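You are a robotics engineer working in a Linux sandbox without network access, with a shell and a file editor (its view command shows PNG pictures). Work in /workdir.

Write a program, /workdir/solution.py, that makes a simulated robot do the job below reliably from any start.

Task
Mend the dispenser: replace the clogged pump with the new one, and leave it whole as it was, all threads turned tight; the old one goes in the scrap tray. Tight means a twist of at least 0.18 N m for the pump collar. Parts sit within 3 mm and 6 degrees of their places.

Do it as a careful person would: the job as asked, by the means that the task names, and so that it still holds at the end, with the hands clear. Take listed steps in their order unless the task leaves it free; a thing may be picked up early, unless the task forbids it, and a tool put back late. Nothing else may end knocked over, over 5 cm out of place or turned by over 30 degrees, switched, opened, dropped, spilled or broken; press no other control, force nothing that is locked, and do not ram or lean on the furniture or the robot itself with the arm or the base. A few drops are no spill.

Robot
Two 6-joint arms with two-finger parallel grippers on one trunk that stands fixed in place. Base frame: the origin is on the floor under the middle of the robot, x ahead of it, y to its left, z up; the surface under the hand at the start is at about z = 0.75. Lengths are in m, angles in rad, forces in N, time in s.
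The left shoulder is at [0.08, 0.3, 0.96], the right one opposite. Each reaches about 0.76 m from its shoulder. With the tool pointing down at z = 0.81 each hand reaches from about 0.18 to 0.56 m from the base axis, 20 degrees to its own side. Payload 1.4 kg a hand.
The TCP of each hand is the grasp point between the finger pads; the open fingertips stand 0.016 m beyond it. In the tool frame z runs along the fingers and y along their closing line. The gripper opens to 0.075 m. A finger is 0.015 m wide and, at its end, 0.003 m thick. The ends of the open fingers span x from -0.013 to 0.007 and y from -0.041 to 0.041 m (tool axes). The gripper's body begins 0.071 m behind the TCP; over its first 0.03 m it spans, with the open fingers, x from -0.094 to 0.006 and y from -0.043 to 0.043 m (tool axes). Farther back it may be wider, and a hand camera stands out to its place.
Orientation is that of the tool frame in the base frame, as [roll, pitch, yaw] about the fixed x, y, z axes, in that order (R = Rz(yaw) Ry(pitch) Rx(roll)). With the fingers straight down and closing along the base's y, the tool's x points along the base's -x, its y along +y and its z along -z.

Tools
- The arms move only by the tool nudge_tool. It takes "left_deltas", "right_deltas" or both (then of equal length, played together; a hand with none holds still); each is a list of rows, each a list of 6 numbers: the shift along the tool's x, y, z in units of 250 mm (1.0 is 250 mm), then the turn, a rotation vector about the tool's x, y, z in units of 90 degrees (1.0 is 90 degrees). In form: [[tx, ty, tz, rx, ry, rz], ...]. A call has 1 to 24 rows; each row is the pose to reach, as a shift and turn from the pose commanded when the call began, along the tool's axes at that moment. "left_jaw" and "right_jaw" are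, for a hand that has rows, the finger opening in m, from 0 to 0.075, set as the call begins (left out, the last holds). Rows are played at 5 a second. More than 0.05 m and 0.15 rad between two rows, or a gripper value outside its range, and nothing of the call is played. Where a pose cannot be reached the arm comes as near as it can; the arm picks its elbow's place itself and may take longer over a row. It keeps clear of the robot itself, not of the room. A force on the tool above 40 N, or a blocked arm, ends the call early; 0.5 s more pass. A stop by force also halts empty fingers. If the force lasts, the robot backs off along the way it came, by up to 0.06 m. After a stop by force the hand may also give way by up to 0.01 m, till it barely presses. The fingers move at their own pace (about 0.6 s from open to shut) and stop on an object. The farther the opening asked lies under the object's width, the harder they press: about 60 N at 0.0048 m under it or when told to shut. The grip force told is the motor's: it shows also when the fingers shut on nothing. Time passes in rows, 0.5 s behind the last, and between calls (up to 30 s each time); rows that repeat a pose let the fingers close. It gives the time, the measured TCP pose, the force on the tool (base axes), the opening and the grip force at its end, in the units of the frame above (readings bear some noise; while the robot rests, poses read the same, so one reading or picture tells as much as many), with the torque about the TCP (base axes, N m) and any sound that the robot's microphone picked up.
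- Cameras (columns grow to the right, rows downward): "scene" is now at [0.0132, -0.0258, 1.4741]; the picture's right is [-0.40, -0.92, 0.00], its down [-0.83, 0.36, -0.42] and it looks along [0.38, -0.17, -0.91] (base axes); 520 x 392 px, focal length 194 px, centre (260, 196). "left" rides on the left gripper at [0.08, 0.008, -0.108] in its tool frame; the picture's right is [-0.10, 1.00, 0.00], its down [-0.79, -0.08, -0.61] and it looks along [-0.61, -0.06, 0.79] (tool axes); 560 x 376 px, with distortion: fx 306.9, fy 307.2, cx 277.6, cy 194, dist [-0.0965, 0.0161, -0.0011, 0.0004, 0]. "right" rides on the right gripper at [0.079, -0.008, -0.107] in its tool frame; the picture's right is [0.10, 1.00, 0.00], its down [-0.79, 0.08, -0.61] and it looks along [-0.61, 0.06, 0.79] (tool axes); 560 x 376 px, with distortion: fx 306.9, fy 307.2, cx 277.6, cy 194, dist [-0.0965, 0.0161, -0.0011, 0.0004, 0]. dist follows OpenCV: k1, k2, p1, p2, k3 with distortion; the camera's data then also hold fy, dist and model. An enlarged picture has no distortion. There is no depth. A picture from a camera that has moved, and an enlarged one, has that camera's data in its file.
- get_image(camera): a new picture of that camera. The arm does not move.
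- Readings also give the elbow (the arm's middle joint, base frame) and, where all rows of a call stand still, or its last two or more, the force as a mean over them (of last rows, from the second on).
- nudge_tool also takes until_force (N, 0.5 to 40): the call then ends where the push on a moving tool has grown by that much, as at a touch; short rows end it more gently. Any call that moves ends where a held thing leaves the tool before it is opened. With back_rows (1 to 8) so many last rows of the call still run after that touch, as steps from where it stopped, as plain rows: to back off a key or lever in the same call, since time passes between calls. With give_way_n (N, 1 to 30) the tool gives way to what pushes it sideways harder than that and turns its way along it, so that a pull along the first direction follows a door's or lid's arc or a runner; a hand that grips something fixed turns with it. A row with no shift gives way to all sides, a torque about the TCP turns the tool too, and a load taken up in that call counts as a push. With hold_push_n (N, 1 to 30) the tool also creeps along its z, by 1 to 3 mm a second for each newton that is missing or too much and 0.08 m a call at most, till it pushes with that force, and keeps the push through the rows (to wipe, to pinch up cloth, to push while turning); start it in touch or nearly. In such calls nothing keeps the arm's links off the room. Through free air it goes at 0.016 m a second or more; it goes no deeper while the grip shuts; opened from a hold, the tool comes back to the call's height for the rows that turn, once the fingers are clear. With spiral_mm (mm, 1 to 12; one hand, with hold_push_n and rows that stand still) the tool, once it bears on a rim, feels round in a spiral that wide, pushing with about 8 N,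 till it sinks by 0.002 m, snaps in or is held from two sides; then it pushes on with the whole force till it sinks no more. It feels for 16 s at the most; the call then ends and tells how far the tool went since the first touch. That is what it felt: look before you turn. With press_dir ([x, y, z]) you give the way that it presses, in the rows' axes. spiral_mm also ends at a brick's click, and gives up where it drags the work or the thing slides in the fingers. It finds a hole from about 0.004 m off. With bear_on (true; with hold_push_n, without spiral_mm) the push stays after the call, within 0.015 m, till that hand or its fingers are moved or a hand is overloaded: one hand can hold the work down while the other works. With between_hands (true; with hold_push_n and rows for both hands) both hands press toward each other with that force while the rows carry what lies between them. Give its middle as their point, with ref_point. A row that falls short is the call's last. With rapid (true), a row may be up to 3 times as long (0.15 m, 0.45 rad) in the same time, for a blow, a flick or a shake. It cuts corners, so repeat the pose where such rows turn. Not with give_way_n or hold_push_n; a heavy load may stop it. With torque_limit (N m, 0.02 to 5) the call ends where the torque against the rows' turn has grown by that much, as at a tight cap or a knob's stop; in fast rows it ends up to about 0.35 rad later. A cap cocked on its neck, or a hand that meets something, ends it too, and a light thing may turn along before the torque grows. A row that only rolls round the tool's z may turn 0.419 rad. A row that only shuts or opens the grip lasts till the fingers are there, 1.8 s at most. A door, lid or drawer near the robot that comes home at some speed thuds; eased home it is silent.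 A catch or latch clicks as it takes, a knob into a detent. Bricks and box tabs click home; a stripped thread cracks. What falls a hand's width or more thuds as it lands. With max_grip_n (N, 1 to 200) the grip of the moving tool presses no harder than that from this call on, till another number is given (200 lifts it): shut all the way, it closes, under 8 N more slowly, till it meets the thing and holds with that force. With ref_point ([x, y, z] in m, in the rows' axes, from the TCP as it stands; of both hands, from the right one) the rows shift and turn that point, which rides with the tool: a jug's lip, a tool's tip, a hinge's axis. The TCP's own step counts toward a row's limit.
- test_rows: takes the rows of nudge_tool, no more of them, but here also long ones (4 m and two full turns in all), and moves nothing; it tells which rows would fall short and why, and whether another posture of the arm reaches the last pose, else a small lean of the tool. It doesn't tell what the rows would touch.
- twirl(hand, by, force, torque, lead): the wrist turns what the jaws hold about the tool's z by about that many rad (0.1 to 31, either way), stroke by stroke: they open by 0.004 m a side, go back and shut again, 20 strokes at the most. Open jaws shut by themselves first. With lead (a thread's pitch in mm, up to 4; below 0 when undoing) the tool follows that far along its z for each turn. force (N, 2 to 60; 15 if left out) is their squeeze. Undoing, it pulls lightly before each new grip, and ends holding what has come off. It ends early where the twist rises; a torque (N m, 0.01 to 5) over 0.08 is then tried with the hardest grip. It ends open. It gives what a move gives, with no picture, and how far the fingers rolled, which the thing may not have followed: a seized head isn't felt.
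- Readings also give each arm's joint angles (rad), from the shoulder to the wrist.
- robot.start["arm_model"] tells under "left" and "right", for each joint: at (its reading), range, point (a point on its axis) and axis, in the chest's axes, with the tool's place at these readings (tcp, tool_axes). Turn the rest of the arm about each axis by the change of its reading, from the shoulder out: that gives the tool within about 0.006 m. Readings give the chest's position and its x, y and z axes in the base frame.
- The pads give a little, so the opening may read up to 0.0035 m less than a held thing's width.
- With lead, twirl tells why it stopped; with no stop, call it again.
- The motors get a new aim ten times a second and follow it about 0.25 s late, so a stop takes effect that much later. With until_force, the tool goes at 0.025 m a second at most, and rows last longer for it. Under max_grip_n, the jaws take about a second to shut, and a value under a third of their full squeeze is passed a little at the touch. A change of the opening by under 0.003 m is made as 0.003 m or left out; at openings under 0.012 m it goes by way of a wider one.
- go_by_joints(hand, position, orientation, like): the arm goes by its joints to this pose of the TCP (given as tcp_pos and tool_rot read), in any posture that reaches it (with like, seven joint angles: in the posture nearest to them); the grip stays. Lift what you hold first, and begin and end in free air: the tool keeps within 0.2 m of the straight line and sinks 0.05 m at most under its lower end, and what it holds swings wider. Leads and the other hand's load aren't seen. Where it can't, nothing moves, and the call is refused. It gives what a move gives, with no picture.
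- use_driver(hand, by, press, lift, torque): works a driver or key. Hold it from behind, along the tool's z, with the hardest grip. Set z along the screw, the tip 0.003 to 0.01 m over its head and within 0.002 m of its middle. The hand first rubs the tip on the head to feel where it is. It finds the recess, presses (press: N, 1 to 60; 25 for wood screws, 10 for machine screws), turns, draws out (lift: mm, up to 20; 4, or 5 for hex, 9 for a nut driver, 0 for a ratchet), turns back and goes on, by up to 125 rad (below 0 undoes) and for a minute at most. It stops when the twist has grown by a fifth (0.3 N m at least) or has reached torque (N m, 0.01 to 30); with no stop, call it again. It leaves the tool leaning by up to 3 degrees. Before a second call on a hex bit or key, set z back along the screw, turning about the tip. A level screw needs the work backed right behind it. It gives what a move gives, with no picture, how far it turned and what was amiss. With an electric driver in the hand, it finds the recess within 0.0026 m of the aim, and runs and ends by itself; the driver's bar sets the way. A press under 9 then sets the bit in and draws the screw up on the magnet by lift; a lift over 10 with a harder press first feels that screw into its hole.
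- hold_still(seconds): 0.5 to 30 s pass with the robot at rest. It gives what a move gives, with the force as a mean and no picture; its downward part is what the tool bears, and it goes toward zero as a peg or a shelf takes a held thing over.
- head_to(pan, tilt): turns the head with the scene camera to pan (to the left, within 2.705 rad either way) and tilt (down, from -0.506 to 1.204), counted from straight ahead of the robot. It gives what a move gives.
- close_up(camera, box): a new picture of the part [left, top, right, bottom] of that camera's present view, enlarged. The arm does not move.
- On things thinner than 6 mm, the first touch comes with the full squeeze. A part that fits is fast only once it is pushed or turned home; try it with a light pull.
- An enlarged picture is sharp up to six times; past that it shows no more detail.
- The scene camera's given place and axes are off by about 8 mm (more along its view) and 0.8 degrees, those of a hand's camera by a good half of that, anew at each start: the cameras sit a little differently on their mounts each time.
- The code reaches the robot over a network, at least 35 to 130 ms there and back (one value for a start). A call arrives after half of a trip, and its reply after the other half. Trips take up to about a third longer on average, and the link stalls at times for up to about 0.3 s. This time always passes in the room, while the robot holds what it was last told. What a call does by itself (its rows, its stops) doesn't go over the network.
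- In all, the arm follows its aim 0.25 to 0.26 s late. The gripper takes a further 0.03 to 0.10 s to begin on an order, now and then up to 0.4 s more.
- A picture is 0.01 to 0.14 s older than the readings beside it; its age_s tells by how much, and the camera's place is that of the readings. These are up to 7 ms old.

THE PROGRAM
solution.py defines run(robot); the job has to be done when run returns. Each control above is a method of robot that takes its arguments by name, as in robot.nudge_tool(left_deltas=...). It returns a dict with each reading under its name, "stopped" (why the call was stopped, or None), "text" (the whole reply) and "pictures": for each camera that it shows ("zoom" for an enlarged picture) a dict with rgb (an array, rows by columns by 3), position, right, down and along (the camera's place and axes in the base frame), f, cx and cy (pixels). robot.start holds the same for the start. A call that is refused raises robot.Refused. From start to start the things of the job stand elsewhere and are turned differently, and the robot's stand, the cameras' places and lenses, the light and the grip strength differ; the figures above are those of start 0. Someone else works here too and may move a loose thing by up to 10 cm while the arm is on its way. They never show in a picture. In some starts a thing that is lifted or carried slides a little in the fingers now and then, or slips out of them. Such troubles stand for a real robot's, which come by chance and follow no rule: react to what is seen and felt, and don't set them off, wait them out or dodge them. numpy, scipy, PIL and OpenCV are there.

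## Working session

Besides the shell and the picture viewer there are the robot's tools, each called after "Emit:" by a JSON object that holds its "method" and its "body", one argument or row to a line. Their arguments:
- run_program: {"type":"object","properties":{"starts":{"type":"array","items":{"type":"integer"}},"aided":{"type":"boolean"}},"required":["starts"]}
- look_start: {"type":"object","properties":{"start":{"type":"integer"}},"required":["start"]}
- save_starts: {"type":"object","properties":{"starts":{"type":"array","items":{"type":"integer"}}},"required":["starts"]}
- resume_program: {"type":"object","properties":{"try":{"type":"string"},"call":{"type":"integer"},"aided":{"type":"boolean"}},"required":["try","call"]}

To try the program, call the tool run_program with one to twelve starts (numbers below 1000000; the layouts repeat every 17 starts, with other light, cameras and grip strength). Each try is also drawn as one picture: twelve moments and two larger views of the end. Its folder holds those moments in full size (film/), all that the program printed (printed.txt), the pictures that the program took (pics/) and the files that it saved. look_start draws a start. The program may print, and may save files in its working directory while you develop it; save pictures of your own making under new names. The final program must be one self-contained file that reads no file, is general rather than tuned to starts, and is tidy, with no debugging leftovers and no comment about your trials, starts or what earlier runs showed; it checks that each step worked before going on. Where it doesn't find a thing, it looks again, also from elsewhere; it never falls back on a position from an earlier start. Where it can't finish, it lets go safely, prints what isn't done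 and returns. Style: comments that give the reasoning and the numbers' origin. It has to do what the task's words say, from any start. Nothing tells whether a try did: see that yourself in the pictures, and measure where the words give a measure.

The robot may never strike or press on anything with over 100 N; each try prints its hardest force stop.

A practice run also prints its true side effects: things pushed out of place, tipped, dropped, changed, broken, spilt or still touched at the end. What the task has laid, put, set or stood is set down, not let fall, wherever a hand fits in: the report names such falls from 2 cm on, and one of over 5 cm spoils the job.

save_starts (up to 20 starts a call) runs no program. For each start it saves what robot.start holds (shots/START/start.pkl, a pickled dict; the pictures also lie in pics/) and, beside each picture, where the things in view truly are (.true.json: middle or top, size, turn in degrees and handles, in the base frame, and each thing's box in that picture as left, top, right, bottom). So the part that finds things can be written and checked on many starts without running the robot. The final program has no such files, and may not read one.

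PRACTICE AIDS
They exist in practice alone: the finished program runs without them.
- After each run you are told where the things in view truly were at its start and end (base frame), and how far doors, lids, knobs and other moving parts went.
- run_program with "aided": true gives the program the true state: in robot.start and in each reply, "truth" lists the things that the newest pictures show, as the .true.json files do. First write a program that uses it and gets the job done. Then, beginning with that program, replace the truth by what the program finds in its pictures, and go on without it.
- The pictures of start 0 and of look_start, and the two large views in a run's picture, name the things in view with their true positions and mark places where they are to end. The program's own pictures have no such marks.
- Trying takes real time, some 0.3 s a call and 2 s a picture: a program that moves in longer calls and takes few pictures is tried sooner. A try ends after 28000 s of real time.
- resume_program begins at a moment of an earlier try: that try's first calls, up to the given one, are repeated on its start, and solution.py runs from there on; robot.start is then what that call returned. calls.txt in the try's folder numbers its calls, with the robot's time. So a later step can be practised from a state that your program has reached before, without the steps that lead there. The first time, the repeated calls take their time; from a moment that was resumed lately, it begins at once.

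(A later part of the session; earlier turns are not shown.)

```bash
cd /workdir; ls -la . src dev runs; wc -l src/*.py
```

```text
.:
total 1672
drwxr-xr-x  8 agent agent    4096 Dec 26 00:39 .
drwxr-xr-x 22 root  root     4096 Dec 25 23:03 ..
-rwxr-xr-x  1 agent agent     371 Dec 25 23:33 build.sh
drwxr-xr-x  3 agent agent    4096 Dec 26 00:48 dev
-rw-r--r--  1 agent agent 1624787 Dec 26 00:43 m.png
-rw-r--r--  1 agent agent     667 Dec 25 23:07 mont.py
drwxr-xr-x  2 agent agent    4096 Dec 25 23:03 pics
drwxr-xr-x 23 agent agent    4096 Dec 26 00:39 runs
drwxr-xr-x 19 agent agent    4096 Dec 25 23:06 shots
-rw-r--r--  1 agent agent   40115 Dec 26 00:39 solution.py
drwxr-xr-x  2 agent agent    4096 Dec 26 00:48 src
drwxr-xr-x  3 agent agent    4096 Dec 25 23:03 start0

dev:
total 400
drwxr-xr-x 3 agent agent  4096 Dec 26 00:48 .
drwxr-xr-x 8 agent agent  4096 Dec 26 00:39 ..
-rw-r--r-- 1 agent agent 75738 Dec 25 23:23 006_start1.pkl
-rw-r--r-- 1 agent agent 74968 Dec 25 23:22 006_start6.pkl
-rw-r--r-- 1 agent agent  1438 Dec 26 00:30 L.py
-rw-r--r-- 1 agent agent 21273 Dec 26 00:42 R.pkl
-rw-r--r-- 1 agent agent   873 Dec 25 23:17 X.pkl
-rw-r--r-- 1 agent agent  1870 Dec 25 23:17 a1.py
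-rw-r--r-- 1 agent agent   584 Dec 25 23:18 a2.py
-rw-r--r-- 1 agent agent  1921 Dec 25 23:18 a3.py
-rw-r--r-- 1 agent agent  2009 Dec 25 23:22 a4.py
-rw-r--r-- 1 agent agent  1510 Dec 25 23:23 a5.py
-rw-r--r-- 1 agent agent  1321 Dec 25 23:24 a6.py
-rw-r--r-- 1 agent agent   934 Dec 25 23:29 b1.py
-rw-r--r-- 1 agent agent  3416 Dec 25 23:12 base.py
-rw-r--r-- 1 agent agent   256 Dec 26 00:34 d0.py
-rw-r--r-- 1 agent agent   547 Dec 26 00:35 d1.py
-rw-r--r-- 1 agent agent  1442 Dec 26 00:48 d2.py
-rw-r--r-- 1 agent agent  4122 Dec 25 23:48 dbg.py
-rw-r--r-- 1 agent agent  1117 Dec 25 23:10 e1.py
-rw-r--r-- 1 agent agent  1054 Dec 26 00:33 e10.py
-rw-r--r-- 1 agent agent  1102 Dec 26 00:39 e11.py
-rw-r--r-- 1 agent agent  1161 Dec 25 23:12 e2.py
-rw-r--r-- 1 agent agent  1228 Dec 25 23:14 e3.py
-rw-r--r-- 1 agent agent  1136 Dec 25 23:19 e4.py
-rw-r--r-- 1 agent agent  6165 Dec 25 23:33 e5.py
-rw-r--r-- 1 agent agent  6285 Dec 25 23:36 e6.py
-rw-r--r-- 1 agent agent  1244 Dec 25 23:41 e7.py
-rw-r--r-- 1 agent agent   563 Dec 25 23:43 e9.py
-rw-r--r-- 1 agent agent 12391 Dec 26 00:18 ex.py
-rw-r--r-- 1 agent agent   924 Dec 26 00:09 h1.py
-rw-r--r-- 1 agent agent   990 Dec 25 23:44 k1.py
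-rw-r--r-- 1 agent agent   736 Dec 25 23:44 k2.py
-rw-r--r-- 1 agent agent  1583 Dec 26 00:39 k3.py
-rw-r--r-- 1 agent agent  1449 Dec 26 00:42 k4.py
-rw-r--r-- 1 agent agent  1673 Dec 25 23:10 kin.py
-rwxr-xr-x 1 agent agent   318 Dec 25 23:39 lg.sh
-rw-r--r-- 1 agent agent   242 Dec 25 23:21 lib.py
-rw-r--r-- 1 agent agent   699 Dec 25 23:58 map1.py
-rw-r--r-- 1 agent agent  1583 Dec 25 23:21 models.py
-rw-r--r-- 1 agent agent  3106 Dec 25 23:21 o6.txt
-rw-r--r-- 1 agent agent  2272 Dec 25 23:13 ov.py
-rw-r--r-- 1 agent agent   621 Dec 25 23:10 reach.py
-rw-r--r-- 1 agent agent  2260 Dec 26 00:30 s1.py
-rw-r--r-- 1 agent agent  1054 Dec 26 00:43 s2.py
-rw-r--r-- 1 agent agent  2890 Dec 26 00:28 sf.py
-rw-r--r-- 1 agent agent   564 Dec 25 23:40 show.py
drwxr-xr-x 2 agent agent  4096 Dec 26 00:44 src_old
-rw-r--r-- 1 agent agent 12365 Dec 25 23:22 vis.py
-rw-r--r-- 1 agent agent   188 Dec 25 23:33 wrap.py

runs:
total 92
drwxr-xr-x 23 agent agent 4096 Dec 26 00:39 .
drwxr-xr-x  8 agent agent 4096 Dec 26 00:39 ..
drwxr-xr-x  4 agent agent 4096 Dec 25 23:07 002_start1
drwxr-xr-x  4 agent agent 4096 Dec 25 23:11 003_start1
drwxr-xr-x  4 agent agent 4096 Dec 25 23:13 004_start1
drwxr-xr-x  4 agent agent 4096 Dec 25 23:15 005_start1
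drwxr-xr-x  4 agent agent 4096 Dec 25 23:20 006_start1
drwxr-xr-x  4 agent agent 4096 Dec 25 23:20 006_start6
drwxr-xr-x  4 agent agent 4096 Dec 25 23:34 007_start6
drwxr-xr-x  4 agent agent 4096 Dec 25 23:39 008_start6
drwxr-xr-x  4 agent agent 4096 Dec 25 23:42 009_start6
drwxr-xr-x  4 agent agent 4096 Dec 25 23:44 010_start6
drwxr-xr-x  4 agent agent 4096 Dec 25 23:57 011_start6
drwxr-xr-x  4 agent agent 4096 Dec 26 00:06 012_start6
drwxr-xr-x  4 agent agent 4096 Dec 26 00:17 013_start6
drwxr-xr-x  4 agent agent 4096 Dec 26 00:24 014_start6
drwxr-xr-x  4 agent agent 4096 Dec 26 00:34 015_start17
drwxr-xr-x  4 agent agent 4096 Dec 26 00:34 015_start26
drwxr-xr-x  4 agent agent 4096 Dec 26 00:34 015_start27
drwxr-xr-x  4 agent agent 4096 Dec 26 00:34 015_start28
drwxr-xr-x  4 agent agent 4096 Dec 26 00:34 015_start31
drwxr-xr-x  4 agent agent 4096 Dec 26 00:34 015_start33
drwxr-xr-x  4 agent agent 4096 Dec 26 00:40 016_start9

src:
total 76
drwxr-xr-x 2 agent agent  4096 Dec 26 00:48 .
drwxr-xr-x 8 agent agent  4096 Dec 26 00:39 ..
-rw-r--r-- 1 agent agent  5490 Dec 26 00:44 10_geometry.py
-rw-r--r-- 1 agent agent  6486 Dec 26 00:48 20_shapes.py
-rw-r--r-- 1 agent agent 14642 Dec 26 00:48 30_vision.py
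-rw-r--r-- 1 agent agent 11157 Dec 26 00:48 40_world.py
-rw-r--r-- 1 agent agent  5986 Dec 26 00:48 50_space.py
-rw-r--r-- 1 agent agent  4360 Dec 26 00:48 60_rig.py
-rw-r--r-- 1 agent agent  4514 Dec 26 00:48 70_scout.py
  167 src/10_geometry.py
  133 src/20_shapes.py
  268 src/30_vision.py
  231 src/40_world.py
  115 src/50_space.py
   93 src/60_rig.py
   89 src/70_scout.py
 1096 total
```

```bash
cd /workdir; cat src/00*.py src/10_geometry.py src/20_shapes.py
```

```text
import cv2
import numpy as np
from scipy.spatial import ConvexHull
from scipy.spatial.transform import Rotation

MM = 0.001
DEG = np.pi / 180
UP = np.array([0.0, 0.0, 1.0])
TABLE_Z = 0.75
HANDS = ("left", "right")


class Trouble(Exception):
    """A step did not work and could not be made to."""


# ---------------------------------------------------------------- geometry

def rotation(vector):
    return cv2.Rodrigues(np.asarray(vector, float))[0]


def rotation_vector(R):
    return Rotation.from_matrix(R).as_rotvec()


def frame(R=np.eye(3), p=(0, 0, 0)):
    T = np.eye(4)
    T[:3, :3], T[:3, 3] = R, p
    return T


def shift(x=0.0, y=0.0, z=0.0):
    return frame(p=(x, y, z))


def spin(angle):
    return frame(rotation(angle * UP))


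def twist(x):
    """The frame shifted by x[:3] and turned by the rotation vector x[3:]."""
    return frame(rotation(x[3:6]), x[:3])


def untwist(T):
    return np.r_[T[:3, 3], rotation_vector(T[:3, :3])]


def inv(T):
    return frame(T[:3, :3].T, -T[:3, :3].T @ T[:3, 3])


def apply(T, points):
    return np.asarray(points) @ T[:3, :3].T + T[:3, 3]


def norm(v):
    return np.linalg.norm(v, axis=-1)


def wrap(angle, period=2 * np.pi):
    return (angle + period / 2) % period - period / 2


def square_up(M):
    """The rotation nearest to axes that were told with few digits."""
    u, _, vt = np.linalg.svd(M)
    return u @ vt


def toward(angle):
    return np.array([np.cos(angle), np.sin(angle), 0.0])


def bearing(v):
    return np.arctan2(v[1], v[0])


def yaw_of(T):
    return bearing(T[:3, 0])


def tilt_of(T):
    return np.arccos(np.clip(T[2, 2], -1, 1))


def standing(xy, yaw=0.0, z=TABLE_Z):
    return frame(rotation(yaw * UP), (xy[0], xy[1], z))


def tool(position, heading, lean=0.0, roll=0.0):
    """Fingers down, their tips then swung by `lean` toward `heading`, and by `roll` sideways.

    They close across the heading, and the camera is behind them."""
    return frame(rotation(heading * UP) @ rotation([roll, 0, 0]) @ rotation([0, np.pi - lean, 0]), position)


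def angles_of(T):
    """The heading, lean and roll of a tool frame."""
    heading, roll, pitch = Rotation.from_matrix(T[:3, :3] * [-1, 1, -1]).as_euler("ZXY")
    return heading, -pitch, roll


def back(T, distance):
    """A tool frame drawn back along its fingers."""
    return T @ shift(z=-distance)


class Chain:
    """One arm's six joints, from the model in robot.start."""

    JOINTS = [0, 1, 3, 4, 5, 6]  # the third of the seven that are told is fixed

    def __init__(self, model, chest):
        pick = lambda key: np.array(model[key], float)[self.JOINTS]
        self.zero, self.limits = pick("at"), pick("range")
        self.points = pick("point") + chest
        self.axes = pick("axis") / norm(pick("axis"))[:, None]
        self.tcp = frame(square_up(np.array(model["tool_axes"]).T), np.array(model["tcp"]) + chest)
        self.base = self.points[0]

    def forward(self, q):
        """Tool frame, joint places and the Jacobian about the TCP."""
        T, points, axes = np.eye(4), [], []
        for point, axis, turn in zip(self.points, self.axes, q - self.zero):
            points.append(apply(T, point))
            axes.append(T[:3, :3] @ axis)
            R = rotation(axis * turn)
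            T = T @ frame(R, point - R @ point)
        T, points, axes = T @ self.tcp, np.array(points), np.array(axes)
        return T, points, np.vstack([np.cross(axes, T[:3, 3] - points).T, axes.T])

    def solve(self, goal, q=None):
        """Joint angles for a tool frame, and by how much (m) they miss it."""
        if q is None:  # begin with the shoulder facing the wrist and the wrist at the goal's lean
            swing = bearing(apply(goal, [-0.05, 0, -0.2]) - self.base)
            heading, lean, _ = angles_of(goal)
            turn = wrap(heading - swing)
            q = self.zero + [-swing, 0, 0, -lean * np.cos(turn), 0, turn * np.cos(lean)]
        lever = np.repeat([1, 0.2], 3)  # turns count at about the hand's length
        for _ in range(40):
            T, _, J = self.forward(q)
            miss = lever * np.r_[goal[:3, 3] - T[:3, 3], rotation_vector(goal[:3, :3] @ T[:3, :3].T)]
            J = lever[:, None] * J
            step = np.linalg.solve(J.T @ J + 1e-4 * np.eye(6), J.T @ miss)
            last, q = q, np.clip(q + step * min(1, 0.4 / (np.abs(step).max() + 1e-9)), *self.limits.T)
            if np.abs(q - last).max() < 5e-4:
                break
        return q, norm(miss)

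    def ease(self, goal):
        """How far (rad) the joints stay from their ends, and the elbow from all but straight."""
        q, miss = self.solve(goal)
        return min((q - self.limits[:, 0]).min(), (self.limits[:, 1] - q).min(), q[2] - 0.55) - 10 * miss

    def ahead(self, position):
        """The heading that points away from the shoulder: there the wrist's roll is at its middle."""
        return bearing(np.asarray(position)[:2] - self.base[:2])

    def line(self, a, b, pace):
        """Tool frames from a to b, at most `pace` metres apart, turning the way the wrist can."""
        ends = np.array([np.r_[T[:3, 3], angles_of(T)] for T in (a, b)])
        ends[:, 3] = [self.ahead(end) + wrap(end[3] - self.ahead(end)) for end in ends]
        way = ends[1] - ends[0]
        n = int(max(norm(way[:3]) / pace, np.abs(way[3:]).sum() / min(0.14, 8 * pace))) + 1  # rows turn 0.15 at most
        return [tool(step[:3], *step[3:]) for step in np.linspace(*ends, n + 1)[1:]]


# ------------------------------------------------------------------ shapes
# Every thing is a few convex solids. Sizes are in mm, measured in enlarged
# pictures; z runs up from each thing's own foot.

class Solid:
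    """The convex hull of some rings of points.

    colour: what its inside looks like (see likeness); creases: rings that show
    as an edge also within the outline; clear: it hides nothing; weight: how
    far its edges are trusted."""

    def __init__(self, rings, colour=None, creases=(), clear=False, weight=1.0):
        self.points = np.concatenate(rings)
        self.colour, self.clear, self.weight = colour, clear, weight
        ends = np.cumsum([0] + [len(r) for r in rings])
        self.loops = [np.arange(ends[k], ends[k + 1]) for k in creases]
        faces = ConvexHull(self.points).equations
        self.faces = faces[np.unique(faces.round(4), axis=0, return_index=True)[1]]
        self.middle = self.points.mean(0)
        self.radius = norm(self.points - self.middle).max()
        # Points on and just under its skin, a centimetre apart, stand for it as an obstacle.
        low, high = self.points.min(0), self.points.max(0)
        grid = lattice(*[np.linspace(a, b, int((b - a) / 0.01) + 2) for a, b in zip(low, high)]).reshape(-1, 3)
        self.skin = np.vstack([self.points, grid[np.abs(self.outside(grid) + 3 * MM) < 4 * MM]])

    def outside(self, points):
        """About how far points lie outside of it."""
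        return (points @ self.faces[:, :3].T + self.faces[:, 3]).max(1)

    def gap(self, T, points):
        """How near the points come to it when it lies at T, up to 5 cm."""
        near = points[norm(points - apply(T, self.middle)) < self.radius + 0.05]
        return self.outside(apply(inv(T), near)).min(initial=0.05)

    def hides(self, eye, points, margin):
        """Which points it hides from the eye, when shrunk by the margin."""
        rays = points - eye
        near = norm(np.cross(rays, self.middle - eye)) < (self.radius + abs(margin)) * norm(rays)
        slope = rays[near] @ self.faces[:, :3].T
        with np.errstate(divide="ignore", invalid="ignore"):
            t = -(self.faces[:, :3] @ eye + self.faces[:, 3] + margin) / slope
        enter = np.where(slope < 0, t, 0).max(1, initial=0)
        near[near] = enter < np.where(slope > 0, t, 1).min(1, initial=1)
        return near


def lattice(*axes):
    return np.stack(np.meshgrid(*axes, indexing="ij"), -1)


def ring(z, half_x, half_y, radius, n=8):
    """A level rectangle with rounded corners, or a circle."""
    if radius >= half_x:
        angle = (np.arange(4 * n) + 0.5) * np.pi / 2 / n
    else:
        angle = (np.linspace(0, np.pi / 2, n) + np.arange(4)[:, None] * np.pi / 2).ravel()
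    x = np.repeat([1, -1, -1, 1], n) * (half_x - radius) + radius * np.cos(angle)
    y = np.repeat([1, 1, -1, -1], n) * (half_y - radius) + radius * np.sin(angle)
    return np.c_[x, y, np.full(4 * n, z)] * MM


def lathe(*profile, x=0, **looks):
    """A round solid from (z, radius) pairs."""
    return Solid([ring(z, r, r, r, 10) + [x * MM, 0, 0] for z, r in profile], **looks)


def slab(*profile, **looks):
    """A solid from (z, half x, half y, corner radius) sections."""
    return Solid([ring(*section) for section in profile], **looks)


def box(xs, ys, zs, **looks):
    corners = [(xs[0], ys[0]), (xs[1], ys[0]), (xs[1], ys[1]), (xs[0], ys[1])]
    return Solid([np.array([(x, y, z) for x, y in corners]) * MM for z in zs], **looks)


def finger(side):
    """A finger as it shows, in the tool frame at zero opening: (z, inner y, outer y, back x)."""
    sections = ((16, 0, 3.05, -4.8), (-9.9, 0.58, 7.6, -27.5), (-48, 1.73, 23.5, -54), (-63, 2, 25, -80))
    rings = [np.array([(6, y0, z), (6, y1, z), (x, min(y1, y0 + 3), z), (x, y0, z)]) * [MM, side * MM, MM]
             for z, y0, y1, x in sections]
    return [Solid(rings[k:k + 2], "black") for k in range(3)]


def finger_bulk(side):
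    """A finger as it bumps into things: its hollow back counts as filled. (z, outer y, back x)."""
    return Solid([np.array([(6, 0, z), (6, y, z), (x, y, z), (x, 0, z)]) * [MM, side * MM, MM]
                  for z, y, x in ((16, 3, -5), (-50, 25, -90), (-63, 25, -90))])


FINGERS = {side: finger(side) for side in (-1, 1)}
FINGER_BULK = {side: finger_bulk(side) for side in (-1, 1)}
# The rack that the fingers ride on, the body with the wrist, and the camera.
PALM = [box((-94, 6), (-43, 43), (-85, -63)), lathe((-85, 30), (-190, 30), x=-44),
        box((67, 93), (-13, 13), (-121, -90))]
# Dip tube, body, flange, boss and stem.
PUMP = [lathe((0, 2.4), (62, 2.4)), lathe((62, 3.5), (70, 8.5), (100, 8.5)),
        lathe((100, 13.5), (103.2, 13.5), creases=[1]), lathe((103.2, 7), (113.4, 7), (115, 5.9)),
        lathe((115, 4.3), (134.4, 4.3), (136, 3.2))]
SHAPES = {
    # Body, the ring that takes the cover, the neck and its mouth.
    "bottle": [slab((0, 27, 27, 8), (2, 29, 29, 10), (92.5, 29, 29, 10), (95, 27.7, 27.7, 13), colour="teal"),
               lathe((95, 23.8), (101.6, 23.8), (102.5, 22.8), weight=0.5),
               lathe((102, 14), (121, 14), weight=0.5), lathe((120.9, 10), (121.1, 10), weight=0.5)],
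    "cover": [lathe((0, 27), (78, 27), clear=True, creases=[1], weight=0.6)],
    "head": [lathe((-0.4, 11.1), (20.4, 11.1), (22, 9.8)), box((-3.5, 3.5), (-19.2, -9), (14, 19.3))],  # nozzle
    "collar": [lathe((0, 19), (19.5, 19), (21, 18.2), creases=[2], weight=0.6),
               lathe((20.9, 8), (21.1, 8), weight=0.6, clear=True)],
    "old pump": PUMP,
    "new pump": PUMP,
    "spares": [slab((0, 51.4, 51.4, 8), (16, 55, 55, 9), colour="green"),
               box((-21.8, 21.8), (-21.8, 21.8), (3, 86), creases=[1], weight=0.4)],  # the block with the new pump
    "scrap": [slab((0, 91.7, 56.7, 8), (17, 95, 60, 10), (18, 94.5, 59.5, 10), colour="red")],
}
# Height (m) of each part's foot over the bottle's foot in the whole dispenser, and of the spare over its tray's.
SEAT = {"old pump": 0.021, "new pump": 0.021, "collar": 0.107, "head": 0.143, "cover": 0.095}
SPARE_SEAT = 0.008
SCRAP_FLOOR = 0.004


def hand_bulk(T, opening):
    """(solid, frame) pairs of a hand."""
    return [(FINGER_BULK[side], T @ shift(y=side * opening / 2)) for side in (-1, 1)] + [(s, T) for s in PALM]


def skin(bulk):
    return np.vstack([np.zeros((0, 3))] + [apply(T, solid.skin) for solid, T in bulk])


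def height(name):
    return max(solid.points[:, 2].max() for solid in SHAPES[name])cat: 'src/00*.py': No such file or directory
```

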